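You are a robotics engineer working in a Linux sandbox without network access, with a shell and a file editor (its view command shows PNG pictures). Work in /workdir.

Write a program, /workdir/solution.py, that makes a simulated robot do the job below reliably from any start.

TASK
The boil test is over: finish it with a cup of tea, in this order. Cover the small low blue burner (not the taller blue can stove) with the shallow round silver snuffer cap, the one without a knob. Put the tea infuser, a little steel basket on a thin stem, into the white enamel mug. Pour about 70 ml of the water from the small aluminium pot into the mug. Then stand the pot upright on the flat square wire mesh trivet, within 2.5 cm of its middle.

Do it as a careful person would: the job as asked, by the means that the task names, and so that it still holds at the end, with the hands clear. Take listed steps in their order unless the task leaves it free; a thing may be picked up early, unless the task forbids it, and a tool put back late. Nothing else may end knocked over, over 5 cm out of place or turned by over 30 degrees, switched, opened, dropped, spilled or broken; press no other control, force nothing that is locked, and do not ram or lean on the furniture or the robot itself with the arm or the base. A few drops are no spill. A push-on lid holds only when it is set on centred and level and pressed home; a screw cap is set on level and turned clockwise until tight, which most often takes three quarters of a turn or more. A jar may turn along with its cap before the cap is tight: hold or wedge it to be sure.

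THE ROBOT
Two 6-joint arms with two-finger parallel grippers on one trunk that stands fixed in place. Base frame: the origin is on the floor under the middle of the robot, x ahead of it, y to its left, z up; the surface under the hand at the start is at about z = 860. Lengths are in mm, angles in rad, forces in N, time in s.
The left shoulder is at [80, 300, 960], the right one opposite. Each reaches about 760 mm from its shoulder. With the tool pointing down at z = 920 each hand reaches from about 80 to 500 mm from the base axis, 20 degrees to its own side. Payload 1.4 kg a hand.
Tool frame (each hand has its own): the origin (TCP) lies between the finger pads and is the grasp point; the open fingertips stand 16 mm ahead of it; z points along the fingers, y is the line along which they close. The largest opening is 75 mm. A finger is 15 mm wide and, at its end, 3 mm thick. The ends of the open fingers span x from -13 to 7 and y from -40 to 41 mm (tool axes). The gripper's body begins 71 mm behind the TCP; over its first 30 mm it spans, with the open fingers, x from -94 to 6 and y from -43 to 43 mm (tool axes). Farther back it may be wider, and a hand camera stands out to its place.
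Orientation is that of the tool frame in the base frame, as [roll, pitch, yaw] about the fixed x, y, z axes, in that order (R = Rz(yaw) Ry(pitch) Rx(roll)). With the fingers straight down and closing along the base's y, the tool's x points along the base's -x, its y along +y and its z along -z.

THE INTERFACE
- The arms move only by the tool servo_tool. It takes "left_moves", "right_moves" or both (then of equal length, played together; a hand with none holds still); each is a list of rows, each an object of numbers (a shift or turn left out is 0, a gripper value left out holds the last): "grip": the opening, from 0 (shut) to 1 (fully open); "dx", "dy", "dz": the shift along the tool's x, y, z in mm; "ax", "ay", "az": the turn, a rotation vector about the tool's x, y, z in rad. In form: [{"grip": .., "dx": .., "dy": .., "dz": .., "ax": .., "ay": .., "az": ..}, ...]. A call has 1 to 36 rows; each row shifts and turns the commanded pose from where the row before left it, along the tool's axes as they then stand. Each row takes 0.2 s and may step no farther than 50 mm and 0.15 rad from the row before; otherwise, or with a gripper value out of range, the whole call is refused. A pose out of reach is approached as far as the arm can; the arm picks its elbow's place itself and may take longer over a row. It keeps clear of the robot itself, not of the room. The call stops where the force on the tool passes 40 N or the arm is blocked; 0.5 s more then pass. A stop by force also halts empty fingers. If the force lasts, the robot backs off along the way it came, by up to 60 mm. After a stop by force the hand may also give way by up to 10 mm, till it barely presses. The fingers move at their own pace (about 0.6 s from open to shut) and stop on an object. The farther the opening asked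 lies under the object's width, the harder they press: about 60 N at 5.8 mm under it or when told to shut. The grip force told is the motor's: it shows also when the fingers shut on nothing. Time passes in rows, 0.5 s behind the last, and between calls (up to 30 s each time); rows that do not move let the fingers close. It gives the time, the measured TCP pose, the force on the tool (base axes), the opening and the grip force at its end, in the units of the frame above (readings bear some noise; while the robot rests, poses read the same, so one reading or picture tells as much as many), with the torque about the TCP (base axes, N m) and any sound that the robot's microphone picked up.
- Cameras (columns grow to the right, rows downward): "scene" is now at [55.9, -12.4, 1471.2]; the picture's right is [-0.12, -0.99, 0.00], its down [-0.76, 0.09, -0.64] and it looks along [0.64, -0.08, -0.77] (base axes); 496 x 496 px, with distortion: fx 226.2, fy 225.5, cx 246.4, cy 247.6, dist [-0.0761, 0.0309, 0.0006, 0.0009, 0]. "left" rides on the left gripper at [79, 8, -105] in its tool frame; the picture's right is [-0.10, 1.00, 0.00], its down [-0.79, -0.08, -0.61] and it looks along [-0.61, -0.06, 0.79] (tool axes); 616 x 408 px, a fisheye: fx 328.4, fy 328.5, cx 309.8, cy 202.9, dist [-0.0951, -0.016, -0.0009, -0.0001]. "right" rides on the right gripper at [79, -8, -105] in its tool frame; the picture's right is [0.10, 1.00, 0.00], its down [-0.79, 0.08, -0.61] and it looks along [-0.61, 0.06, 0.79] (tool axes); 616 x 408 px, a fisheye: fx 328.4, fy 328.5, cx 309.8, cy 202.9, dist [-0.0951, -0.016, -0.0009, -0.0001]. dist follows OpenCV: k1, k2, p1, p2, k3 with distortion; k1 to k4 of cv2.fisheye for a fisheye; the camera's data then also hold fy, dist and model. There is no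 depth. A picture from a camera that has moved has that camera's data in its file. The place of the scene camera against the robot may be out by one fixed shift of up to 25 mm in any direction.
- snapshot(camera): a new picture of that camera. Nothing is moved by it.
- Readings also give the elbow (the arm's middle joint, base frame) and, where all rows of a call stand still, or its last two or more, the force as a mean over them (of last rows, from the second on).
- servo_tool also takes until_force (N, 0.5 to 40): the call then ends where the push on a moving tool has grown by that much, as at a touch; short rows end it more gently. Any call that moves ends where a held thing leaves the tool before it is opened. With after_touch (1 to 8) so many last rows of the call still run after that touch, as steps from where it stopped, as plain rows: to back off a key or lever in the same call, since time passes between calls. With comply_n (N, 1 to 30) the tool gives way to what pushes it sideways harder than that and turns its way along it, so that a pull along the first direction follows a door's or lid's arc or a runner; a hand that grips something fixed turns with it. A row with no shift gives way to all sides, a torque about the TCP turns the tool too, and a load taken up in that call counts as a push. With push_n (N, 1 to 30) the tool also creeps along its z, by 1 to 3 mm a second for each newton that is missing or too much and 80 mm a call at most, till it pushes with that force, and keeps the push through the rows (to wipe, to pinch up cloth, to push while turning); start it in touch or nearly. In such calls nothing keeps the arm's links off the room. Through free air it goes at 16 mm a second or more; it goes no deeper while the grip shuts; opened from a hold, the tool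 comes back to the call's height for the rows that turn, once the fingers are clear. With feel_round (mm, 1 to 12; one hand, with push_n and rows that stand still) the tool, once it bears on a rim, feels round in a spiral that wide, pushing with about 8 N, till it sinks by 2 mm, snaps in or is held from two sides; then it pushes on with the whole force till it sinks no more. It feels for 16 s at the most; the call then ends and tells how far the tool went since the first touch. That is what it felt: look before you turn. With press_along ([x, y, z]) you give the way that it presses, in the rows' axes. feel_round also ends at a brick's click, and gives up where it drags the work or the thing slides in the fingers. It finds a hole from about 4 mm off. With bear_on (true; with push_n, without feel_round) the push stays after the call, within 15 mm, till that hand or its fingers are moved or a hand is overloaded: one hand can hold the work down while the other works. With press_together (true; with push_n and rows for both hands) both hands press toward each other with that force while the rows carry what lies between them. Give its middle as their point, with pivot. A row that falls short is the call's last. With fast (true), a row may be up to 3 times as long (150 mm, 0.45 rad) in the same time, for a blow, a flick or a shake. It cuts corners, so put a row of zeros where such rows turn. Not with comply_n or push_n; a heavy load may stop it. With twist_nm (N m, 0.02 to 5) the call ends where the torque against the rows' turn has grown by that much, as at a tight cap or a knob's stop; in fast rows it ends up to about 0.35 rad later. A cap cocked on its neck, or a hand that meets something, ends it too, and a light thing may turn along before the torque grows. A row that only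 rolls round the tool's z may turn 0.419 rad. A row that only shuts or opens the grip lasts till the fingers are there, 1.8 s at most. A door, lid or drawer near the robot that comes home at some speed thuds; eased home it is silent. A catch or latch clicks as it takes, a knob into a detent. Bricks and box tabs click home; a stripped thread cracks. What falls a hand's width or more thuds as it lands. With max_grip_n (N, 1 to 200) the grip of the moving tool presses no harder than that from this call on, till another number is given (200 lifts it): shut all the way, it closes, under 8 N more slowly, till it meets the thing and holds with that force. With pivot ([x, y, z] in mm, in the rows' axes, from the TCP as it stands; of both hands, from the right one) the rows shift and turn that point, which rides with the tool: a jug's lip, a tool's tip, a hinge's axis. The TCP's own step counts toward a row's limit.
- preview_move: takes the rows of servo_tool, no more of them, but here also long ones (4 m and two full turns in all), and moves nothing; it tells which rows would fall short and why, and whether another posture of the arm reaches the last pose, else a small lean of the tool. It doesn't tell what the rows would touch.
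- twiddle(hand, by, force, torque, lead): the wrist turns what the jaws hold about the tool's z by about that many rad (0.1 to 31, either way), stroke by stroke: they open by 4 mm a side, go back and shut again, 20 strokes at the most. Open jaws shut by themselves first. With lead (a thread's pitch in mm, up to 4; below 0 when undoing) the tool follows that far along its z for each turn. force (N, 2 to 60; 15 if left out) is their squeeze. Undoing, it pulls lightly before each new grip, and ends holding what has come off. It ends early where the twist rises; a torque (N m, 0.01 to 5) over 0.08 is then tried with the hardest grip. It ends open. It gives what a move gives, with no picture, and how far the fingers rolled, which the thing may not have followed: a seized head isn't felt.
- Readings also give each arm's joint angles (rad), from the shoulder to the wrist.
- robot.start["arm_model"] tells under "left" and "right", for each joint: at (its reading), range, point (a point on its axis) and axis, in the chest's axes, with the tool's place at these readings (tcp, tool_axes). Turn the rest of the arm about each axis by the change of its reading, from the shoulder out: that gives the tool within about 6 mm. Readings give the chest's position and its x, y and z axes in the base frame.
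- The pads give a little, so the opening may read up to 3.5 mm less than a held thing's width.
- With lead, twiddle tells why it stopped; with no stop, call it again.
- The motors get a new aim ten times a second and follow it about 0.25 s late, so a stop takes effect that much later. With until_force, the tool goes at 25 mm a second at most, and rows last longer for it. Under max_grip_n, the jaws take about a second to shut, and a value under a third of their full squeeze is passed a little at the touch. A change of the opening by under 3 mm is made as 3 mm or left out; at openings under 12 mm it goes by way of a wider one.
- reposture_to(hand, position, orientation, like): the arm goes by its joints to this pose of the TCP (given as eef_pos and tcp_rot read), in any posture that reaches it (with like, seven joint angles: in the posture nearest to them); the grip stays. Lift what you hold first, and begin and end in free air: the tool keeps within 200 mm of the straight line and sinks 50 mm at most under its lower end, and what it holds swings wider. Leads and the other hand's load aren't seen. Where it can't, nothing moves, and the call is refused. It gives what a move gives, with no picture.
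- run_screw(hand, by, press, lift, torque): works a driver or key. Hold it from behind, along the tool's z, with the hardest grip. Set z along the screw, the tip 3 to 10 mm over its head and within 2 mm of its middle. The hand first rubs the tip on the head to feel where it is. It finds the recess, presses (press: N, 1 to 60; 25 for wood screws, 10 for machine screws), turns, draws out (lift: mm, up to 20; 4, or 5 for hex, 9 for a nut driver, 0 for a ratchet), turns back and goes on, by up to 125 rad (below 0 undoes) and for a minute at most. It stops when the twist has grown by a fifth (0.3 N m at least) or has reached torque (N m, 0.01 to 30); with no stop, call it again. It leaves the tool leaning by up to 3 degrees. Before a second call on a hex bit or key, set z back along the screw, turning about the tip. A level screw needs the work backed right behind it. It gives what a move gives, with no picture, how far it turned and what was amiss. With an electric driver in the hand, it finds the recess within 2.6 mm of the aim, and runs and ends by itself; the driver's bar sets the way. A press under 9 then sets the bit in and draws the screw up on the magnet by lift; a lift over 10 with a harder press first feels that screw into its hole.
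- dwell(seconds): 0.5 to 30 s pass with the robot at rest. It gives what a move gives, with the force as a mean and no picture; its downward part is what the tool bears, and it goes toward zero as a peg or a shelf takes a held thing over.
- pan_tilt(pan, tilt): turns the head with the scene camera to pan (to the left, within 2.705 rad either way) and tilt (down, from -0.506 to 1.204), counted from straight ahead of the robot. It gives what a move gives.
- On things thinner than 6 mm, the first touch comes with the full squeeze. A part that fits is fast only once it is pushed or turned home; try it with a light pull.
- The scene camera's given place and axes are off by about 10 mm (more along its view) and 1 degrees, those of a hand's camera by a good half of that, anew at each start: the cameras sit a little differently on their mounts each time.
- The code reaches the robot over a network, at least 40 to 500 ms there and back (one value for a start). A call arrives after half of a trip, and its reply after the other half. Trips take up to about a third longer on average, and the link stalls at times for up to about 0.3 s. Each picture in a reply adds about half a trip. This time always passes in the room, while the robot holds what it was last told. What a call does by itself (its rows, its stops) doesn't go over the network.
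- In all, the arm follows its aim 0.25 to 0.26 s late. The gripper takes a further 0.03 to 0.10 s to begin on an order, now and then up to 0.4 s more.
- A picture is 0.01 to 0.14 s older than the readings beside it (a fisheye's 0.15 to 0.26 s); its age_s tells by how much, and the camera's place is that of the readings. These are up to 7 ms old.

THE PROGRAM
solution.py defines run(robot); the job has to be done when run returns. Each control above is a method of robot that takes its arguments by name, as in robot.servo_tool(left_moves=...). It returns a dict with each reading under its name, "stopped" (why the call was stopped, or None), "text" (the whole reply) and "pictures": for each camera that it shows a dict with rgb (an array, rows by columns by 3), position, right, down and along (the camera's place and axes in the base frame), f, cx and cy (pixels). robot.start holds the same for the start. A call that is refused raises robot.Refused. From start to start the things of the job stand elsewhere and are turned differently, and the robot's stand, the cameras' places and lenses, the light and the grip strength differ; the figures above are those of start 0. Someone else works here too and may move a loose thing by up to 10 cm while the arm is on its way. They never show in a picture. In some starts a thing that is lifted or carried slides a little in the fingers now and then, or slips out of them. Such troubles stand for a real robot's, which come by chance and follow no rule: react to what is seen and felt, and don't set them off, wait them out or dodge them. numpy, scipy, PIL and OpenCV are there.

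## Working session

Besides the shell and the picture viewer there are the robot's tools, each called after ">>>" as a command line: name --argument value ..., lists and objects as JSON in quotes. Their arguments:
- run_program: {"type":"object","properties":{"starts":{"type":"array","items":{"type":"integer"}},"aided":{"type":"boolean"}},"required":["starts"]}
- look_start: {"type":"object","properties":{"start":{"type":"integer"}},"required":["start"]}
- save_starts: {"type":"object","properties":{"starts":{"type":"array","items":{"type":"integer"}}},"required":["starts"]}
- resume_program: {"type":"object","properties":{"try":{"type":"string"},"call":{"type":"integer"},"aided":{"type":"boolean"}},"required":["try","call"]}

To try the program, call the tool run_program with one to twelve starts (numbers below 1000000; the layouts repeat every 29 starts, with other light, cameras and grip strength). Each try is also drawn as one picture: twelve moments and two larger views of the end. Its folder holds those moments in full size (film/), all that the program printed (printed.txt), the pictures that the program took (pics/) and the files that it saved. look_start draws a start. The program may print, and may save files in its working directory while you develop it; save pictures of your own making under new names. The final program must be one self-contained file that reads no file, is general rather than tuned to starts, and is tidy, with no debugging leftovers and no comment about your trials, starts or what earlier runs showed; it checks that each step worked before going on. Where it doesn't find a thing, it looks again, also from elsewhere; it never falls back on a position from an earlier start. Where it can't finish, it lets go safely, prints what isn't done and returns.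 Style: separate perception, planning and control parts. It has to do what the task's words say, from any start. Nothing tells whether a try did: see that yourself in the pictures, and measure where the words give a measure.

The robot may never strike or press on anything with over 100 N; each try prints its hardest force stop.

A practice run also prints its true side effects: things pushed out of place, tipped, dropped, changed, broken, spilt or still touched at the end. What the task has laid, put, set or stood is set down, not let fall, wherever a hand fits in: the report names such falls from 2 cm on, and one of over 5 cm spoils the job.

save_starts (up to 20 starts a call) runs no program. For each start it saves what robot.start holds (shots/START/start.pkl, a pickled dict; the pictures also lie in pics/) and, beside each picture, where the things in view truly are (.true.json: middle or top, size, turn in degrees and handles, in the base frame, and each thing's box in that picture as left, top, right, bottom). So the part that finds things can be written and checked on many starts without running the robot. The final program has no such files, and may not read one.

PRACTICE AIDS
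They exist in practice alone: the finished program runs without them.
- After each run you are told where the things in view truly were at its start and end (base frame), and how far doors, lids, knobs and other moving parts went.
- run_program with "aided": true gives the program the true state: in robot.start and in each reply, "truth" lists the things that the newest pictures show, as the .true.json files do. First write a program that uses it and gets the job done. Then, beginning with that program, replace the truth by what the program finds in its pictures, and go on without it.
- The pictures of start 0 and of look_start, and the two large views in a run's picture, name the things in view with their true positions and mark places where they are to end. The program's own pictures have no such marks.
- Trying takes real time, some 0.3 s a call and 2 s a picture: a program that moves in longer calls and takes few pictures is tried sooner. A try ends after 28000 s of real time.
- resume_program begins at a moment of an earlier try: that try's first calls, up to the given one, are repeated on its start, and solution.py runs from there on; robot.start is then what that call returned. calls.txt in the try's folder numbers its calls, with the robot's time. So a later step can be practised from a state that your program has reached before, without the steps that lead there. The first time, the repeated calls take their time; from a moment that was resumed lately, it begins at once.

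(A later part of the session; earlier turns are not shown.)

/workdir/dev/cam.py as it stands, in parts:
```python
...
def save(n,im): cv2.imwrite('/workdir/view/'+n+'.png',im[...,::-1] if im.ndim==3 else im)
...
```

View /workdir/view/b.png

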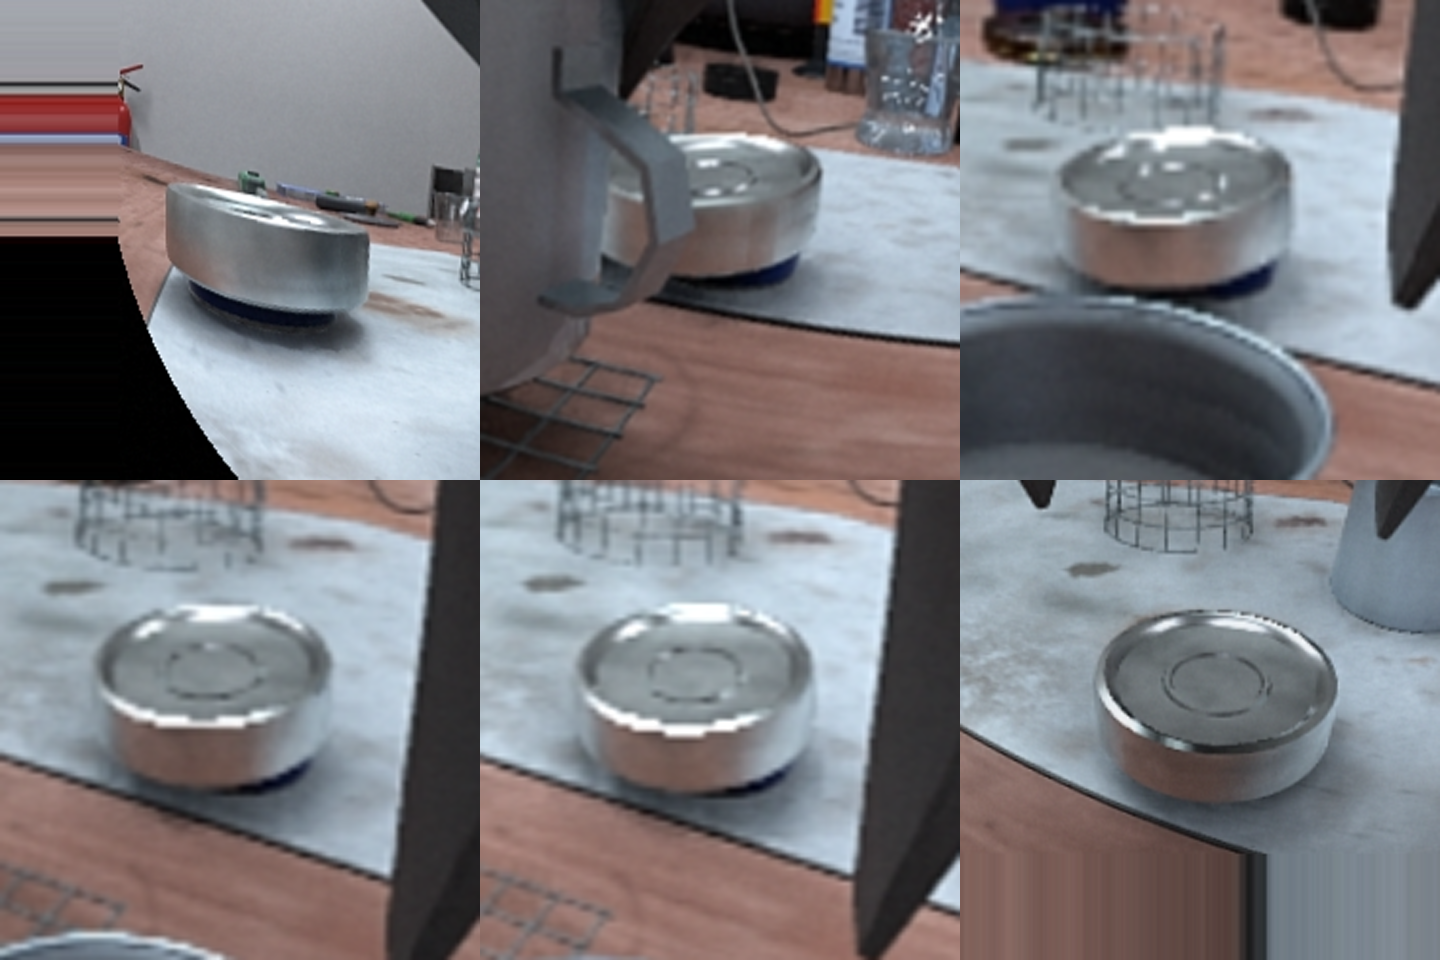

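>>> run_program --starts '[203,205,206,208]'

```text
start 203: the program ran to its end; ended at 497 s after 241 calls; force stops 0; side effects: none; picture: runs/067_start203/film.png
truly, at the start (base frame, mm): silver snuffer cap middle [626.0, 78.0, 871.0], turned 127.0 degrees; small blue burner middle [604.0, -21.0, 873.0], turned -23.0 degrees; steel tea infuser middle [535.0, 124.0, 912.0], turned 135.0 degrees; enamel mug middle [514.0, -343.0, 900.0], turned -36.0 degrees; aluminium pot middle [655.0, -151.0, 891.0], turned -160.0 degrees; mesh trivet top top [495.0, -70.0, 862.0], turned -90.0 degrees; lighter trigger middle [617.0, 390.0, 881.0], slid to -0.0 (shut 0.0, open 3.0); green long lighter middle [619.0, 363.0, 870.0], turned -86.0 degrees; square mesh trivet middle [495.0, -70.0, 861.0], turned -90.0 degrees; aluminium pot lid middle [745.0, 305.0, 870.0], turned -90.0 degrees; grey stopwatch middle [735.0, 400.0, 868.0], turned -102.0 degrees; scale power button middle [669.0, -282.0, 876.0], slid to -0.0 (shut 0.0, open 2.0); scale tare button middle [693.0, -365.0, 876.0], slid to -0.0 (shut 0.0, open 2.0); small measuring cup middle [795.0, 205.0, 880.0], turned -70.0 degrees; notebook middle [735.0, 535.0, 866.0], turned -86.0 degrees; pen middle [815.0, 400.0, 865.0], turned -82.0 degrees
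truly, at the end (base frame, mm): silver snuffer cap middle [604.0, -22.0, 879.0], turned 120.0 degrees; small blue burner middle [604.0, -21.0, 873.0], turned -23.0 degrees; steel tea infuser middle [487.0, -333.0, 916.0], turned 86.0 degrees; enamel mug middle [514.0, -343.0, 900.0], turned -36.0 degrees; aluminium pot middle [503.0, -74.0, 891.0], turned -128.0 degrees; mesh trivet top top [495.0, -70.0, 862.0], turned -90.0 degrees; lighter trigger middle [617.0, 390.0, 881.0], slid to -0.0 (shut 0.0, open 3.0); green long lighter middle [619.0, 363.0, 870.0], turned -86.0 degrees; teaspoon middle [605.0, -600.0, 867.0], turned -87.0 degrees; scale power button middle [669.0, -282.0, 876.0], slid to -0.0 (shut 0.0, open 2.0); square mesh trivet middle [495.0, -70.0, 861.0], turned -90.0 degrees
truly, parts that move: lighter trigger slides from 0 (shut) to 3 (open) mm: -0 at the start, -0 to -0 on the way, -0 at the end; scale power button slides from 0 (shut) to 2 (open) mm: -0 at the start, -0 to -0 on the way, -0 at the end; scale tare button slides from 0 (shut) to 2 (open) mm: -0 at the start, -0 to -0 on the way, -0 at the end; stopwatch start button slides from 0 (shut) to 2 (open) mm: -0 at the start, -0 to -0 on the way, -0 at the end; stopwatch reset button slides from 0 (shut) to 2 (open) mm: -0 at the start, -0 to -0 on the way, -0 at the end
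Trying again: the right arm stopped: stopped in row 32 (right hand): the held thing left the tool; the commanded pose is now the measured one
Done, with about 65 ml in the mug

start 205: the program ran to its end; ended at 464 s after 223 calls; force stops 0; side effects: none; picture: runs/067_start205/film.png
truly, at the start (base frame, mm): silver snuffer cap middle [693.0, 229.0, 871.0], turned -57.0 degrees; small blue burner middle [656.0, 140.0, 873.0], turned 167.0 degrees; steel tea infuser middle [499.0, 216.0, 912.0], turned 125.0 degrees; enamel mug middle [513.0, -174.0, 900.0], turned 161.0 degrees; aluminium pot middle [664.0, -11.0, 891.0], turned -83.0 degrees; mesh trivet top top [495.0, 80.0, 862.0], turned -90.0 degrees; square mesh trivet middle [495.0, 80.0, 861.0], turned -90.0 degrees; teaspoon middle [605.0, -450.0, 867.0], turned -87.0 degrees; scale tare button middle [693.0, -215.0, 876.0], slid to -0.0 (shut 0.0, open 2.0); scale power button middle [669.0, -132.0, 876.0], slid to -0.0 (shut 0.0, open 2.0); lighter trigger middle [617.0, 540.0, 881.0], slid to -0.0 (shut 0.0, open 3.0); green long lighter middle [619.0, 513.0, 870.0], turned -86.0 degrees; white bottle cap middle [740.0, -295.0, 867.0], turned -90.0 degrees; aluminium heat sheet middle [694.0, 80.0, 861.0], turned -90.0 degrees; black digital scale middle [736.0, -157.0, 869.0], turned -74.0 degrees; aluminium pot lid middle [745.0, 455.0, 870.0], turned -90.0 degrees
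truly, at the end (base frame, mm): silver snuffer cap middle [659.0, 139.0, 879.0], turned -35.0 degrees; small blue burner middle [656.0, 140.0, 873.0], turned 167.0 degrees; steel tea infuser middle [512.0, -184.0, 916.0], turned 88.0 degrees; enamel mug middle [513.0, -174.0, 900.0], turned 161.0 degrees; aluminium pot middle [504.0, 81.0, 891.0], turned -63.0 degrees; mesh trivet top top [495.0, 80.0, 862.0], turned -90.0 degrees; teaspoon middle [605.0, -450.0, 867.0], turned -87.0 degrees; green long lighter middle [619.0, 513.0, 870.0], turned -86.0 degrees; sponge middle [640.0, -615.0, 876.0]; square mesh trivet middle [495.0, 80.0, 861.0], turned -90.0 degrees
truly, parts that move: scale tare button slides from 0 (shut) to 2 (open) mm: -0 at the start, -0 to -0 on the way, -0 at the end; scale power button slides from 0 (shut) to 2 (open) mm: -0 at the start, -0 to -0 on the way, -0 at the end; lighter trigger slides from 0 (shut) to 3 (open) mm: -0 at the start, -0 to -0 on the way, -0 at the end; thermometer power button slides from 0 (shut) to 2 (open) mm: -0 at the start, -0 to -0 on the way, -0 at the end; stopwatch start button slides from 0 (shut) to 2 (open) mm: -0 at the start, -0 to -0 on the way, -0 at the end
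Done, with about 71 ml in the mug

start 206: the program ran to its end; ended at 477 s after 211 calls; force stops 0; side effects: none; picture: runs/067_start206/film.png
truly, at the start (base frame, mm): silver snuffer cap middle [668.0, 132.0, 871.0], turned 37.0 degrees; small blue burner middle [600.0, -40.0, 873.0], turned -171.0 degrees; steel tea infuser middle [423.0, 55.0, 912.0], turned -67.0 degrees; enamel mug middle [447.0, -202.0, 900.0], turned -41.0 degrees; aluminium pot middle [713.0, -102.0, 891.0], turned 149.0 degrees; mesh trivet top top [495.0, -20.0, 862.0], turned -90.0 degrees; lighter trigger middle [617.0, 440.0, 881.0], slid to -0.0 (shut 0.0, open 3.0); green long lighter middle [619.0, 413.0, 870.0], turned -86.0 degrees; square mesh trivet middle [495.0, -20.0, 861.0], turned -90.0 degrees; stopwatch start button middle [717.0, 442.0, 878.0], slid to -0.0 (shut 0.0, open 2.0); aluminium pot lid middle [745.0, 355.0, 870.0], turned -90.0 degrees; stopwatch reset button middle [722.0, 465.0, 878.0], slid to -0.0 (shut 0.0, open 2.0); scale power button middle [669.0, -232.0, 876.0], slid to -0.0 (shut 0.0, open 2.0); grey stopwatch middle [735.0, 450.0, 868.0], turned -102.0 degrees; scale tare button middle [693.0, -315.0, 876.0], slid to -0.0 (shut 0.0, open 2.0); small measuring cup middle [795.0, 255.0, 880.0], turned -70.0 degrees
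truly, at the end (base frame, mm): silver snuffer cap middle [599.0, -39.0, 879.0], turned 10.0 degrees; small blue burner middle [600.0, -40.0, 873.0], turned -171.0 degrees; steel tea infuser middle [417.0, -199.0, 916.0], turned -95.0 degrees; enamel mug middle [447.0, -202.0, 900.0], turned -41.0 degrees; aluminium pot middle [492.0, -26.0, 891.0], turned 145.0 degrees; mesh trivet top top [495.0, -20.0, 862.0], turned -90.0 degrees; green long lighter middle [619.0, 413.0, 870.0], turned -86.0 degrees; teaspoon middle [605.0, -550.0, 867.0], turned -87.0 degrees; scale tare button middle [693.0, -315.0, 876.0], slid to -0.0 (shut 0.0, open 2.0)
truly, parts that move: lighter trigger slides from 0 (shut) to 3 (open) mm: -0 at the start, -0 to -0 on the way, -0 at the end; stopwatch start button slides from 0 (shut) to 2 (open) mm: -0 at the start, -0 to -0 on the way, -0 at the end; stopwatch reset button slides from 0 (shut) to 2 (open) mm: -0 at the start, -0 to -0 on the way, -0 at the end; scale power button slides from 0 (shut) to 2 (open) mm: -0 at the start, -0 to -0 on the way, -0 at the end; scale tare button slides from 0 (shut) to 2 (open) mm: -0 at the start, -0 to -0 on the way, -0 at the end
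Done, with about 71 ml in the mug

start 208: the program ran to its end; ended at 448 s after 216 calls; force stops 0; side effects: none; picture: runs/067_start208/film.png
truly, at the start (base frame, mm): silver snuffer cap middle [625.0, 105.0, 871.0], turned 62.0 degrees; small blue burner middle [646.0, 13.0, 873.0], turned -89.0 degrees; steel tea infuser middle [358.0, 122.0, 912.0], turned 79.0 degrees; enamel mug middle [383.0, -279.0, 900.0], turned -166.0 degrees; aluminium pot middle [667.0, -93.0, 891.0], turned 49.0 degrees; mesh trivet top top [495.0, -20.0, 862.0], turned -90.0 degrees; scale power button middle [669.0, -232.0, 876.0], slid to -0.0 (shut 0.0, open 2.0); scale tare button middle [693.0, -315.0, 876.0], slid to -0.0 (shut 0.0, open 2.0); black digital scale middle [736.0, -257.0, 869.0], turned -74.0 degrees; white bottle cap middle [740.0, -395.0, 867.0], turned -90.0 degrees; green long lighter middle [619.0, 413.0, 870.0], turned -86.0 degrees; square mesh trivet middle [495.0, -20.0, 861.0], turned -90.0 degrees; teaspoon middle [605.0, -550.0, 867.0], turned -87.0 degrees; aluminium heat sheet middle [694.0, -20.0, 861.0], turned -90.0 degrees; aluminium pot lid middle [745.0, 355.0, 870.0], turned -90.0 degrees; dark weighing dish middle [853.0, -231.0, 875.0], turned -90.0 degrees
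truly, at the end (base frame, mm): silver snuffer cap middle [646.0, 13.0, 879.0], turned 55.0 degrees; small blue burner middle [646.0, 13.0, 873.0], turned -89.0 degrees; steel tea infuser middle [395.0, -356.0, 916.0], turned 16.0 degrees; enamel mug middle [397.0, -362.0, 900.0], turned -165.0 degrees; aluminium pot middle [491.0, -19.0, 891.0], turned 63.0 degrees; mesh trivet top top [495.0, -20.0, 862.0], turned -90.0 degrees; lighter trigger middle [617.0, 440.0, 881.0], slid to -0.0 (shut 0.0, open 3.0); green long lighter middle [619.0, 413.0, 870.0], turned -86.0 degrees; teaspoon middle [605.0, -550.0, 867.0], turned -87.0 degrees
truly, parts that move: scale power button slides from 0 (shut) to 2 (open) mm: -0 at the start, -0 to -0 on the way, -0 at the end; scale tare button slides from 0 (shut) to 2 (open) mm: -0 at the start, -0 to -0 on the way, -0 at the end; thermometer power button slides from 0 (shut) to 2 (open) mm: -0 at the start, -0 to -0 on the way, -0 at the end; lighter trigger slides from 0 (shut) to 3 (open) mm: -0 at the start, -0 to -0 on the way, -0 at the end; stopwatch start button slides from 0 (shut) to 2 (open) mm: -0 at the start, -0 to -0 on the way, -0 at the end; stopwatch reset button slides from 0 (shut) to 2 (open) mm: -0 at the start, -0 to -0 on the way, -0 at the end
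Done, with about 66 ml in the mug
```

```bash
cd /workdir; ls runs/067_start203/pics/*.png | sed 's/.*\///' | tr '\n' ' '; python3 - <<'E'
from PIL import Image, ImageDraw
import glob
fs=sorted(glob.glob('/workdir/runs/067_start203/pics/*.png'))[-28:]
W=Image.new('RGB',(308*6,204*5))
for i,f in enumerate(fs):
    im=Image.open(f).convert('RGB').resize((308,204),Image.LANCZOS).rotate(180); ImageDraw.Draw(im).text((4,4),f[-14:],fill='yellow')
    W.paste(im,(308*(i%6),204*(i//6)))
W.save('/workdir/view/b.png')
E
```

```text
000_left.png 000_right.png 000_scene.png 005_left.png 011_right.png 014_scene.png 017_left.png 021_left.png 025_left.png 029_left.png 033_left.png 038_right.png 042_right.png 046_right.png 050_right.png 054_right.png 058_right.png 064_right.png 073_right.png 078_right.png 085_right.png 088_right.png 106_right.png 109_right.png 114_left.png 122_right.png 130_right.png 140_right.png 144_right.png 147_right.png 151_right.png 161_right.png 165_right.png 169_right.png 186_right.png 189_right.png 193_right.png 196_right.png 201_right.png 204_right.png 210_right.png 223_right.png 227_right.png 233_right.png 238_right.png 245_right.png 250_right.png 254_right.png 269_right.png 273_right.png 276_right.png 280_right.png 
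```

View /workdir/view/b.png

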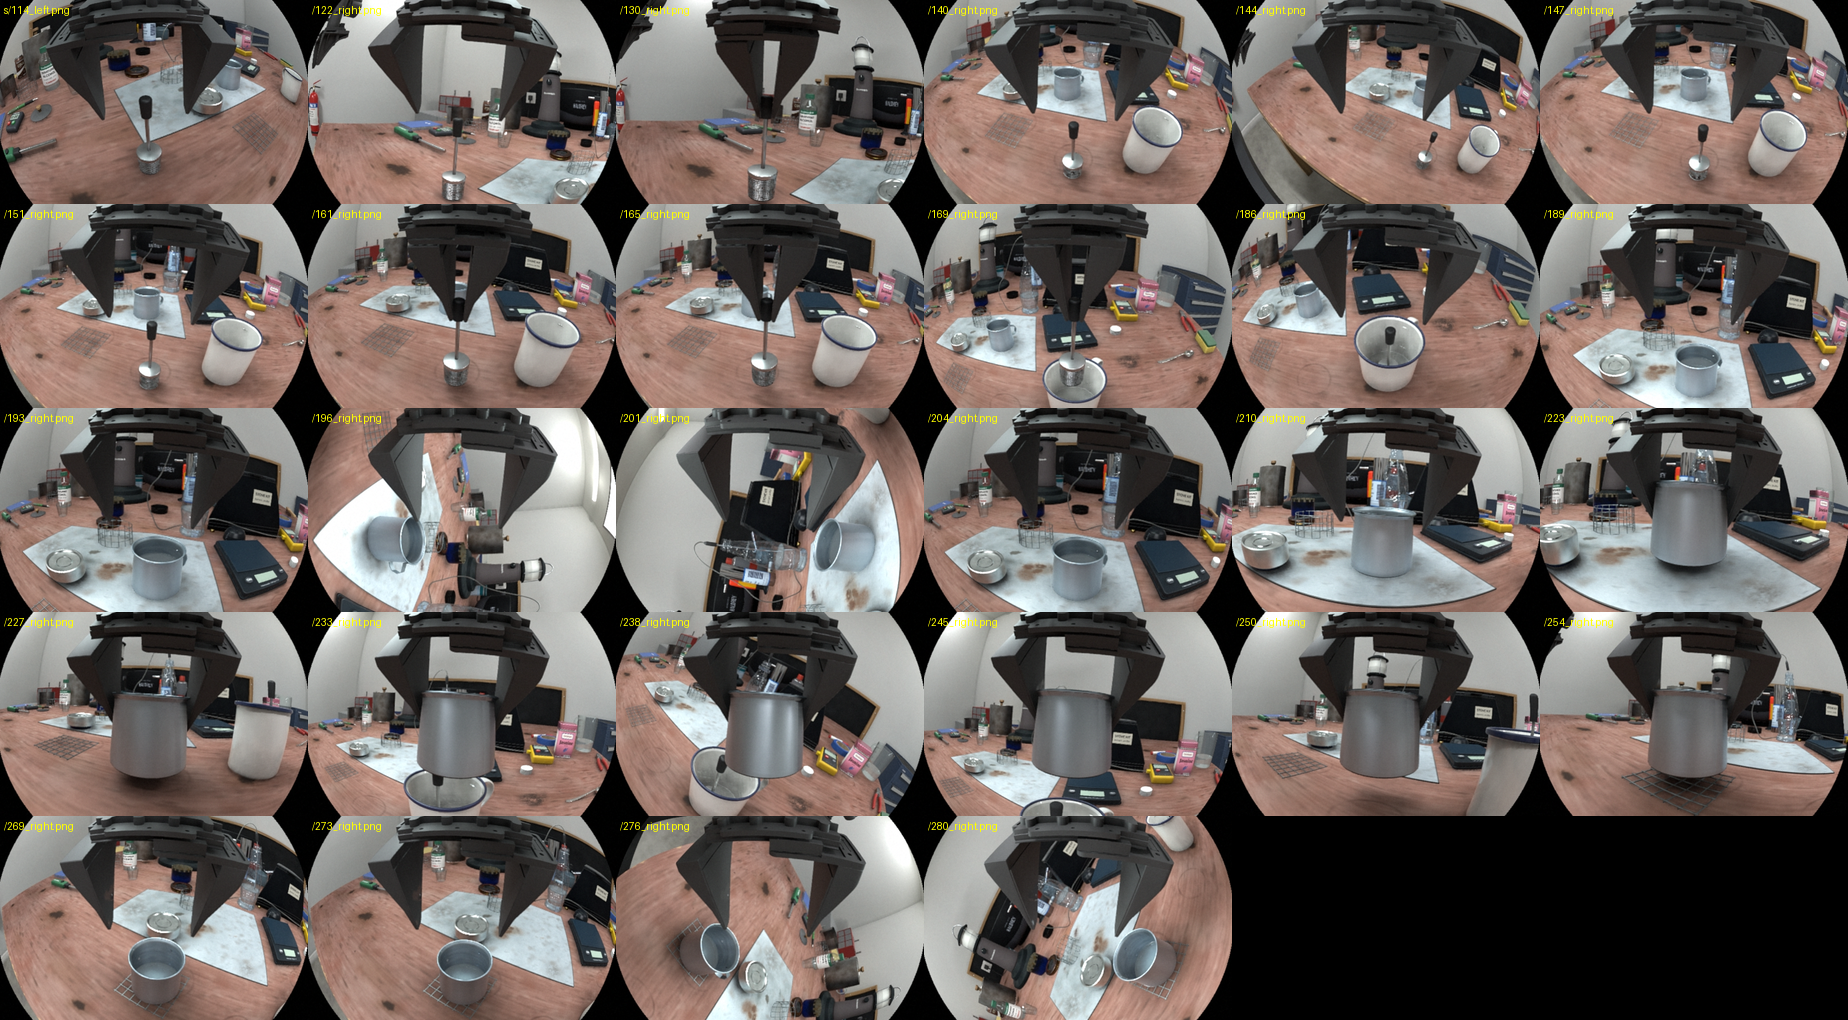

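```bash
cd /workdir/dev; cat build.sh resume.sh; cat src/devtools.py; cat src/6_arm.py
```

```text
#!/bin/bash
cd /workdir/dev
if [ "$1" = final ]; then cat src/[1-9]*.py | grep -v '#DEV$' > ../solution.py
else cat src/1_base.py src/devtools.py src/[2-9]*.py $1 > ../solution.py; fi
python3 -m py_compile ../solution.py && wc -l ../solution.py
#!/bin/bash
# resume.sh run call experiment.py
cd /workdir/dev
python3 -c "
import pickle;print('STATE =',pickle.load(open('/workdir/runs/$1/states.pkl','rb'))[$2])" > /tmp/st.py
cat $3 >> /tmp/st.py; ./build.sh /tmp/st.py
import pickle, sys, time, os
np.set_printoptions(precision=2, suppress=True, linewidth=200)
class Dev:
    def __init__(s): s.views=[]; s.truth={}; s.tag=''; s.calls=0; s.t=0; s.tracks=[]; s.offs=[]; s.lag=[]; s.states={}; s.job=None
    def wrap(s, robot):
        class W:
            def __getattr__(w, k):
                f=getattr(robot,k)
                if k in('start','Refused'): return f
                def call(**a):
                    if s.job: s.states[s.calls]=s.state()
                    r=f(**a); s.calls+=1; s.t=r.get('t',s.t)
                    for t in r.get('truth') or []: s.truth[t['name']]=t
                    for l in r['text'].split('\n'):
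                        if 'sound' in l.lower() or 'heard' in l.lower(): print('  SOUND',l)
                    return r
                return call
        for t in robot.start.get('truth') or []: s.truth[t['name']]=t
        return W()
    N=dict(cap='silver snuffer cap',burner='small blue burner',infuser='steel tea infuser',mug='enamel mug',pot='aluminium pot',trivet='square mesh trivet')
    def at(s,n):
        t=s.truth[s.N[n]]; return np.array([*t['centre'][:2],t['foot_top_z'][0]],float)
    def say(s,n):
        t=s.truth.get(s.N[n]); return t and f"{n} {t['centre']} yaw {t['yaw']} tilt {t['tilt']} z {t['foot_top_z']}"
    def cmp(s,shape,pose):
        n=shape.name.split()[-1];t=s.truth.get(s.N[n])
        if not t: return ''
        c=np.array(t['centre'],float)-dict(mug=16,pot=5).get(n,0)*heading((t['yaw']+90*(n=='pot'))*DEG)
        return f"vs truth {(pose.apply(UP*shape.height/2)-c).round(1)} tilt {np.arccos(min(pose.z[2],1))/DEG:.1f}/{t['tilt']}"
    def view(s, v, arm=None):
        v.tag=s.tag; v.truth={k:s.truth.get(n) for k,n in s.N.items()}; v.call=s.calls; v.t=s.t
        v.clear0=v.clear>0
        if arm: v.gap=arm.gap; v.mount=arm.model.mount; v.tool=arm.pose; v.load=arm.load and arm.load.shape.name; v.held=arm.load and arm.load.pose
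        s.views.append(v)
    def state(s):
        H=s.job.hands;P=lambda p:p and (p.pos.tolist(),p.R.tolist())
        return dict(at={k.name:P(p) for k,p in H.world.at.items()},joined={a.name:b.name for a,b in H.world.joined.items()},side=H.arm.side,taken=P(H.rest),
          belief={k:b[0].tolist() for k,b in H.bench.belief.items()},wood={k:w.tolist() for k,w in H.bench.wood.items()},
          arms={k:(P(a.command),a.sag.tolist(),a.load and (a.load.shape.name,P(a.load.pose)),P(a.model.mount)) for k,a in H.arms.items()})
    def restore(s,robot,d):
        J=Job(robot);H=J.hands;P=lambda p:p and Pose(np.array(p[0]),np.array(p[1]));B={S.name:S for S in(CAP,BURNER,POT,MUG,INFUSER,TRIVET)}
        H.world.at.update({B[k]:P(p) for k,p in d['at'].items()});H.world.joined={B[a]:B[b] for a,b in d['joined'].items()};H.arm=H.arms[d['side']];H.rest=P(d['taken'])
        H.bench.belief={k:(np.array(b),np.zeros((len(b),)*2)) for k,b in d['belief'].items()};H.bench.wood={k:np.float32(w) for k,w in d['wood'].items()}
        H.located_view=lambda: H.arm.look()
        for k,(c,sag,l,m) in d['arms'].items():
            a=H.arms[k];a.command=P(c);a.sag=np.array(sag);a.load=l and Load(B[l[0]],P(l[1]));a.model.mount=P(m)
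        H.first_hold=H.arm.load
        return J
    def dump(s):
        pickle.dump(s.states,open('states.pkl','wb'))
        P=lambda p:(p.pos,p.R)
        out=[{k:(P(x) if isinstance(x,Pose) else x) for k,x in vars(v).items() if k in('camera','focal','centre','dist','fisheye','pose','read','error_basis','tag','truth','call','t','gap','mount','tool','load','held')}|dict(rgb=cv2.imencode('.png',v.rgb.astype(np.uint8))[1],clear=np.packbits(v.clear0)) for v in s.views]
        pickle.dump(s.lag,open('lag.pkl','wb'));pickle.dump(out,open('views.pkl','wb'))
    def run(s, main, robot):
        out=sys.stdout
        with open('log.txt','w') as f:
            sys.stdout=f
            try: main(s.wrap(robot))
            except BaseException:
                import traceback; traceback.print_exc(file=f); print('CRASH',traceback.format_exc()[-600:],file=out)
            finally:
                import resource; print('USE',resource.getrusage(0).ru_maxrss//1024,'MB',round(time.process_time()),'s cpu',round(s.t),'s',s.calls,'calls',file=f); sys.stdout=out; s.dump()
DEV=Dev()
# ======================================================================================
# Control: one arm
# ======================================================================================

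class Arm:
    """Moves one hand to true poses and takes its pictures."""

    ROW_TIME, ROW_KEYS = 0.2, ("dx", "dy", "dz", "ax", "ay", "az")
    BACKLASH = 0.12 * DEG
    MM_WORTH = np.array([1, 1, 1, 80, 80, 80])
    SAG_RANGE = np.array([[-20, -20, -16, -20, -20, -20], [20, 20, 28, 20, 20, 20]]) / MM_WORTH
    JIGGLE = np.outer([2, -2, 1.5, -1, 0], UP)

    def __init__(self, robot, model):
        self.robot, self.model, self.side, self.kin = robot, model, model.side, model.kin
        self.sign = 1 if self.side == "left" else -1
        self.q, self.slack, self.sag, self.load = self.kin.at, np.zeros(6), np.zeros(6), None
        self.note(robot.start)
        self.command = self.read

    def note(self, reply):
        def reading(name):
            return np.array(reply[f"{self.side}_{name}"], float)

        self.read = Pose(reading("eef_pos"), Rotation.from_euler("xyz", reading("tcp_rot")).as_matrix())
        self.gap = float(reading("finger_gap"))
        self.holding = self.gap > 2 and reading("grip_force") > 4
        self.stopped = reply["stopped"] or ("it fell short" if "out of reach" in reply["text"] else None)
        q = self.kin.inverse(self.read)[0]
        self.q, self.slack = q, np.clip(self.slack + (q - self.q) / self.BACKLASH, -1, 1)
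        self.reply = reply  #DEV

    @property
    def pose(self):
        return self.read + self.model.error(self.q, self.read.pos, self.slack)

    def play(self, commands, grip=None, **options):
        """Sends a list of commanded poses, one for each row."""
        for first in range(0, len(commands), 36):
            rows = []
            for command in commands[first:first + 36]:
                step = self.command.inverse() @ command
                rows.append(dict(zip(self.ROW_KEYS, map(float, [*step.pos, *turn_vector(step.R)]))))
                self.command = command
            if grip is not None:
                rows[0]["grip"] = float(np.clip(grip / OPENING, 0, 1))
            self.note(self.robot.servo_tool(**{f"{self.side}_moves": rows}, **options))
            DEV.lag.append((self.side, [self.kin.inverse(c)[0] for c in commands[first:first + 36]], self.q, DEV.t, bool(self.load), DEV.calls, (self.command - self.read)[:3], self.read.pos))  #DEV
            if self.stopped:
                print("  STOP", DEV.calls, self.side, self.pose.pos.round(1), self.reply["text"][:400])  #DEV
                self.command = self.read
                raise Setback(f"the {self.side} arm stopped: {self.stopped}")

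    def aim(self, pose):
        """The command that brings the tool to a true pose."""
        return self.model.as_read(pose, self.slack) + self.sag

    def follow(self, poses, speed=130.0):
        """Moves through true poses in straight lines; the speed is in mm/s."""
        self.sag[2] = max(self.sag[2], 0)
        commands = [self.command]
        for pose in poses:
            commands += commands[-1].steps_to(self.aim(pose), self.ROW_TIME * speed)
        self.play(commands[1:])

    def correction(self, pose):
        """The part of the way to a pose that small turns of the joints can make up."""
        J = self.kin.jacobian(self.q, self.read.pos) * self.MM_WORTH[:, None]
        turns = np.linalg.solve(J.T @ J + 45 ** 2 * np.eye(6), J.T @ ((pose - self.pose) * self.MM_WORTH))
        return J @ turns / self.MM_WORTH

    def settle(self, pose, within=2.0, tries=9, speed=50.0):
        """Eases to a true pose and works off the joints' sag there; gives the distance that is left.

        Each move ends with a fading jiggle, which keeps the joints from sticking.
        """
        unsagged, sag_before, step = self.model.as_read(pose, self.slack), self.sag, np.zeros(6)
        for tried in range(tries):
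            if tried:
                overshot = (self.correction(pose) * step)[:3].sum() < 0
                step = self.correction(pose) * (0.5 if overshot else 0.8)
                self.sag = np.clip(self.sag + step, *self.SAG_RANGE)
            goal = unsagged + self.sag
            self.play([*self.command.steps_to(goal, self.ROW_TIME * speed), *map(goal.shifted, self.JIGGLE)])
            DEV.offs.append((pose - self.pose)[:3].round(1))  #DEV
            if np.linalg.norm(self.correction(pose) * self.MM_WORTH) < within:
                break
        print("   settle", *[o[2] for o in DEV.offs[:-1]], DEV.offs[-1], round(np.linalg.norm((pose - self.pose)[3:]) / DEG, 1), "sag", self.sag[2].round(1)); DEV.offs.clear()  #DEV
        rests_on_something = self.pose.pos[2] - pose.pos[2] > 7
        if rests_on_something:
            self.sag = sag_before
        return np.linalg.norm(pose.pos - self.pose.pos)

    def arrive(self, pose, **options):
        if self.settle(pose, **options) > 7:
            raise Setback(f"something is in the way of the {self.side} hand")

    def grip(self, gap, force=None):
        self.play([self.command] * 2, grip=gap, **({"max_grip_n": force} if force else {}))

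    def picture(self):
        self.play([self.command])
        return View(self.side, self.robot.snapshot(camera=self.side)["pictures"][self.side])

    def look(self):
        """A view with the fingers masked and the pose that the arm's model gives."""
        view = self.picture()
        view.pose = view.read = self.read @ self.model.mount
        hand = [PALM_OUTLINE, *finger_outlines(self.gap)]
        view = view.without(*(view.project(self.read.apply(outline)) for outline in hand))
        view.error_basis = self.kin.error_basis(self.q, self.slack, view.read.pos)
        self.model.bench.expect(view)
        DEV.view(view, self)  #DEV
        return self.model.bench.balance(view)
```

```bash
cd /workdir; cat > solution.py <<'E'
def run(robot):
    s=robot.start
    print({k:s[k] for k in s if k.startswith('right_') and 'elbow' not in k})
    robot.dwell(seconds=0.5)
    r=robot.snapshot(camera="right")
    for t in r['truth']:
        if t['name'] in ('silver snuffer cap','small blue burner'): print(t['name'],t['centre'],'tilt',t['tilt'],t['foot_top_z'])
E
```

```text
(no output)
```

>>> resume_program --try "066_start231" --call 73 --aided true

```text
start 231: the program ran to its end; ended at 152 s after 2 calls; force stops 0; side effects: snuffer is still touched; picture: runs/068_start231/film.png
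truly, at the start (base frame, mm): silver snuffer cap middle [632.0, 8.0, 871.0], turned 0.0 degrees; small blue burner middle [610.0, -105.0, 873.0], turned 60.0 degrees; steel tea infuser middle [446.0, 8.0, 912.0], turned 17.0 degrees; enamel mug middle [463.0, -280.0, 900.0], turned -80.0 degrees; aluminium pot middle [727.0, -150.0, 891.0], turned 153.0 degrees; mesh trivet top top [495.0, -70.0, 862.0], turned -90.0 degrees; lighter trigger middle [617.0, 390.0, 881.0], slid to -0.0 (shut 0.0, open 3.0); green long lighter middle [619.0, 363.0, 870.0], turned -86.0 degrees; square mesh trivet middle [495.0, -70.0, 861.0], turned -90.0 degrees; aluminium pot lid middle [745.0, 305.0, 870.0], turned -90.0 degrees; grey stopwatch middle [735.0, 400.0, 868.0], turned -102.0 degrees; scale power button middle [669.0, -282.0, 876.0], slid to -0.0 (shut 0.0, open 2.0); scale tare button middle [693.0, -365.0, 876.0], slid to -0.0 (shut 0.0, open 2.0); small measuring cup middle [795.0, 205.0, 880.0], turned -70.0 degrees; notebook middle [735.0, 535.0, 866.0], turned -86.0 degrees; pen middle [815.0, 400.0, 865.0], turned -82.0 degrees
truly, at the end (base frame, mm): silver snuffer cap middle [611.0, -103.0, 908.0], turned -9.0 degrees; small blue burner middle [610.0, -105.0, 873.0], turned 60.0 degrees; steel tea infuser middle [446.0, 8.0, 912.0], turned 17.0 degrees; enamel mug middle [463.0, -280.0, 900.0], turned -80.0 degrees; aluminium pot middle [727.0, -150.0, 891.0], turned 153.0 degrees; mesh trivet top top [495.0, -70.0, 862.0], turned -90.0 degrees; aluminium heat sheet middle [694.0, -71.0, 861.0], turned -90.0 degrees; square mesh trivet middle [495.0, -70.0, 861.0], turned -90.0 degrees; small mesh pot stand middle [739.0, -32.0, 880.0], turned -62.0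 degrees; scale power button middle [669.0, -282.0, 876.0], slid to -0.0 (shut 0.0, open 2.0); black digital scale middle [736.0, -307.0, 869.0], turned -74.0 degrees; clear water bottle middle [852.0, -171.0, 958.0], turned -90.0 degrees; flat brown burner middle [815.0, 35.0, 867.0], turned -30.0 degrees; braided probe lead middle [863.0, -188.0, 937.0]; scale tare button middle [693.0, -365.0, 876.0], slid to -0.0 (shut 0.0, open 2.0); thermometer probe middle [856.0, -178.0, 981.0], turned -90.0 degrees
truly, parts that move: lighter trigger slides from 0 (shut) to 3 (open) mm: -0 at the start, -0 to -0 on the way, -0 at the end; scale power button slides from 0 (shut) to 2 (open) mm: -0 at the start, -0 to -0 on the way, -0 at the end; scale tare button slides from 0 (shut) to 2 (open) mm: -0 at the start, -0 to -0 on the way, -0 at the end
{'right_eef_pos': [607.3, -104.7, 922.0], 'right_tcp_rot': [-3.101, 0.841, -2.753], 'right_force': [5.1, 2.1, 0.6], 'right_moment': [0.03, 0.03, -0.01], 'right_finger_gap': 63.5, 'right_grip_force': 16.9, 'right_joint angles': [0.347, 0.672, 0.0, 1.347, 0.281, 1.578, -0.028]}
silver snuffer cap [611.0, -103.0, 908.0] tilt 0 [898.0, 918.0]
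small blue burner [610.0, -105.0, 873.0] tilt 0 [862.0, 884.0]
```

>>> resume_program --try "066_start231" --call 81 --aided true

```text
start 231: the program ran to its end; ended at 169 s after 2 calls; force stops 0; side effects: snuffer is still touched; picture: runs/069_start231/film.png
truly, at the start (base frame, mm): silver snuffer cap middle [632.0, 8.0, 871.0], turned 0.0 degrees; small blue burner middle [610.0, -105.0, 873.0], turned 60.0 degrees; steel tea infuser middle [446.0, 8.0, 912.0], turned 17.0 degrees; enamel mug middle [463.0, -280.0, 900.0], turned -80.0 degrees; aluminium pot middle [727.0, -150.0, 891.0], turned 153.0 degrees; mesh trivet top top [495.0, -70.0, 862.0], turned -90.0 degrees; lighter trigger middle [617.0, 390.0, 881.0], slid to -0.0 (shut 0.0, open 3.0); green long lighter middle [619.0, 363.0, 870.0], turned -86.0 degrees; square mesh trivet middle [495.0, -70.0, 861.0], turned -90.0 degrees; aluminium pot lid middle [745.0, 305.0, 870.0], turned -90.0 degrees; grey stopwatch middle [735.0, 400.0, 868.0], turned -102.0 degrees; scale power button middle [669.0, -282.0, 876.0], slid to -0.0 (shut 0.0, open 2.0); scale tare button middle [693.0, -365.0, 876.0], slid to -0.0 (shut 0.0, open 2.0); small measuring cup middle [795.0, 205.0, 880.0], turned -70.0 degrees; notebook middle [735.0, 535.0, 866.0], turned -86.0 degrees; pen middle [815.0, 400.0, 865.0], turned -82.0 degrees
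truly, at the end (base frame, mm): silver snuffer cap middle [612.0, -106.0, 880.0], turned -9.0 degrees; small blue burner middle [610.0, -105.0, 873.0], turned 60.0 degrees; steel tea infuser middle [446.0, 8.0, 912.0], turned 17.0 degrees; enamel mug middle [463.0, -280.0, 900.0], turned -80.0 degrees; aluminium pot middle [727.0, -150.0, 891.0], turned 153.0 degrees; mesh trivet top top [495.0, -70.0, 862.0], turned -90.0 degrees; aluminium heat sheet middle [694.0, -71.0, 861.0], turned -90.0 degrees; square mesh trivet middle [495.0, -70.0, 861.0], turned -90.0 degrees; small mesh pot stand middle [739.0, -32.0, 880.0], turned -62.0 degrees; scale power button middle [669.0, -282.0, 876.0], slid to -0.0 (shut 0.0, open 2.0); black digital scale middle [736.0, -307.0, 869.0], turned -74.0 degrees; flat brown burner middle [815.0, 35.0, 867.0], turned -30.0 degrees; clear water bottle middle [852.0, -171.0, 958.0], turned -90.0 degrees; braided probe lead middle [863.0, -188.0, 937.0]; thermometer probe middle [856.0, -178.0, 981.0], turned -90.0 degrees; brass grommet middle [884.0, -223.0, 864.0], turned -90.0 degrees
truly, parts that move: lighter trigger slides from 0 (shut) to 3 (open) mm: -0 at the start, -0 to -0 on the way, -0 at the end; scale power button slides from 0 (shut) to 2 (open) mm: -0 at the start, -0 to -0 on the way, -0 at the end; scale tare button slides from 0 (shut) to 2 (open) mm: -0 at the start, -0 to -0 on the way, -0 at the end
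{'right_eef_pos': [607.3, -106.6, 893.3], 'right_tcp_rot': [-3.105, 0.847, -2.752], 'right_force': [-0.4, -0.2, 1.7], 'right_moment': [-0.05, 0.02, -0.04], 'right_finger_gap': 63.5, 'right_grip_force': 17.1, 'right_joint angles': [0.342, 0.696, 0.0, 1.424, 0.173, 1.574, -0.03]}
silver snuffer cap [612.0, -106.0, 880.0] tilt 0 [870.0, 890.0]
small blue burner [610.0, -105.0, 873.0] tilt 0 [862.0, 884.0]
```

>>> resume_program --try "066_start231" --call 85 --aided true

```text
start 231: the program ran to its end; ended at 175 s after 2 calls; force stops 0; side effects: none; picture: runs/070_start231/film.png
truly, at the start (base frame, mm): silver snuffer cap middle [632.0, 8.0, 871.0], turned 0.0 degrees; small blue burner middle [610.0, -105.0, 873.0], turned 60.0 degrees; steel tea infuser middle [446.0, 8.0, 912.0], turned 17.0 degrees; enamel mug middle [463.0, -280.0, 900.0], turned -80.0 degrees; aluminium pot middle [727.0, -150.0, 891.0], turned 153.0 degrees; mesh trivet top top [495.0, -70.0, 862.0], turned -90.0 degrees; lighter trigger middle [617.0, 390.0, 881.0], slid to -0.0 (shut 0.0, open 3.0); green long lighter middle [619.0, 363.0, 870.0], turned -86.0 degrees; square mesh trivet middle [495.0, -70.0, 861.0], turned -90.0 degrees; aluminium pot lid middle [745.0, 305.0, 870.0], turned -90.0 degrees; grey stopwatch middle [735.0, 400.0, 868.0], turned -102.0 degrees; scale power button middle [669.0, -282.0, 876.0], slid to -0.0 (shut 0.0, open 2.0); scale tare button middle [693.0, -365.0, 876.0], slid to -0.0 (shut 0.0, open 2.0); small measuring cup middle [795.0, 205.0, 880.0], turned -70.0 degrees; notebook middle [735.0, 535.0, 866.0], turned -86.0 degrees; pen middle [815.0, 400.0, 865.0], turned -82.0 degrees
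truly, at the end (base frame, mm): silver snuffer cap middle [611.0, -106.0, 879.0], turned -9.0 degrees; small blue burner middle [610.0, -105.0, 873.0], turned 60.0 degrees; steel tea infuser middle [446.0, 8.0, 912.0], turned 17.0 degrees; enamel mug middle [463.0, -280.0, 900.0], turned -80.0 degrees; aluminium pot middle [727.0, -150.0, 891.0], turned 153.0 degrees; mesh trivet top top [495.0, -70.0, 862.0], turned -90.0 degrees; square mesh trivet middle [495.0, -70.0, 861.0], turned -90.0 degrees; aluminium heat sheet middle [694.0, -71.0, 861.0], turned -90.0 degrees; small mesh pot stand middle [739.0, -32.0, 880.0], turned -62.0 degrees; scale power button middle [669.0, -282.0, 876.0], slid to -0.0 (shut 0.0, open 2.0); black digital scale middle [736.0, -307.0, 869.0], turned -74.0 degrees; scale tare button middle [693.0, -365.0, 876.0], slid to -0.0 (shut 0.0, open 2.0); clear water bottle middle [852.0, -171.0, 958.0], turned -90.0 degrees; flat brown burner middle [815.0, 35.0, 867.0], turned -30.0 degrees; braided probe lead middle [863.0, -188.0, 937.0]; thermometer probe middle [856.0, -178.0, 981.0], turned -90.0 degrees
truly, parts that move: lighter trigger slides from 0 (shut) to 3 (open) mm: -0 at the start, -0 to -0 on the way, -0 at the end; scale power button slides from 0 (shut) to 2 (open) mm: -0 at the start, -0 to -0 on the way, -0 at the end; scale tare button slides from 0 (shut) to 2 (open) mm: -0 at the start, -0 to -0 on the way, -0 at the end
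{'right_eef_pos': [580.5, -116.8, 916.2], 'right_tcp_rot': [-3.105, 0.84, -2.754], 'right_force': [3.1, 1.7, -1.4], 'right_mean force': [4.43, 1.89, -0.27], 'right_moment': [0.06, -0.05, -0.02], 'right_finger_gap': 74.5, 'right_grip_force': 0.1, 'right_joint angles': [0.342, 0.564, 0.0, 1.545, 0.192, 1.574, -0.031]}
silver snuffer cap [611.0, -106.0, 879.0] tilt 0 [870.0, 889.0]
small blue burner [610.0, -105.0, 873.0] tilt 0 [862.0, 884.0]
```

```bash
cd /workdir; cp dev/old/final_065.py solution.py
```

```text
(no output)
```

```bash
cd /workdir; grep snapshot runs/066_start231/calls.txt | awk '{print $1}' > /tmp/a; ls runs/066_start231/pics/*.png | sed 's/.*\///' | tail -n +4 > /tmp/b; paste /tmp/a /tmp/b | sed -n 18,42p | tr '\n\t' '; '; python3 - <<'E'
from PIL import Image, ImageDraw
import glob, json
fs=[f'/workdir/runs/066_start231/pics/{n:03d}_right.png' for n in (160,175,181,197,202,214)]
W=Image.new('RGB',(616*3,408*2))
for i,f in enumerate(fs):
    im=Image.open(f).convert('RGB').rotate(180); ImageDraw.Draw(im).text((4,4),f[-14:],fill='yellow')
    W.paste(im,(616*(i%3),408*(i//3)))
    d=json.load(open(f[:-3]+'json')); print(f[-14:],d['position'],d['along'])
W.save('/workdir/view/b.png')
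E
```

```text
71 091_right.png;73 093_right.png;88 111_right.png;91 114_right.png;94 118_right.png;99 124_right.png;107 133_right.png;112 139_right.png;116 143_right.png;128 157_right.png;131 160_right.png;134 164_right.png;137 167_right.png;141 172_right.png;144 175_right.png;149 181_right.png;164 197_right.png;168 202_right.png;179 214_right.png;182 218_right.png;185 221_right.png;188 224_right.png;192 229_right.png;195 232_right.png;200 238_right.png;/160_right.png [494.0, -201.5, 1055.0] [0.9399, 0.299, -0.1647]
/175_right.png [520.0, -195.6, 1023.9] [0.9479, 0.2929, -0.1253]
/181_right.png [609.1, -268.9, 906.1] [0.6587, 0.7241, 0.2047]
/197_right.png [638.4, -244.8, 905.3] [0.6582, 0.7252, 0.2024]
/202_right.png [357.3, -143.5, 919.0] [0.9753, 0.0949, 0.1994]
/214_right.png [331.7, -190.7, 1048.9] [0.731, 0.374, -0.5707]
```

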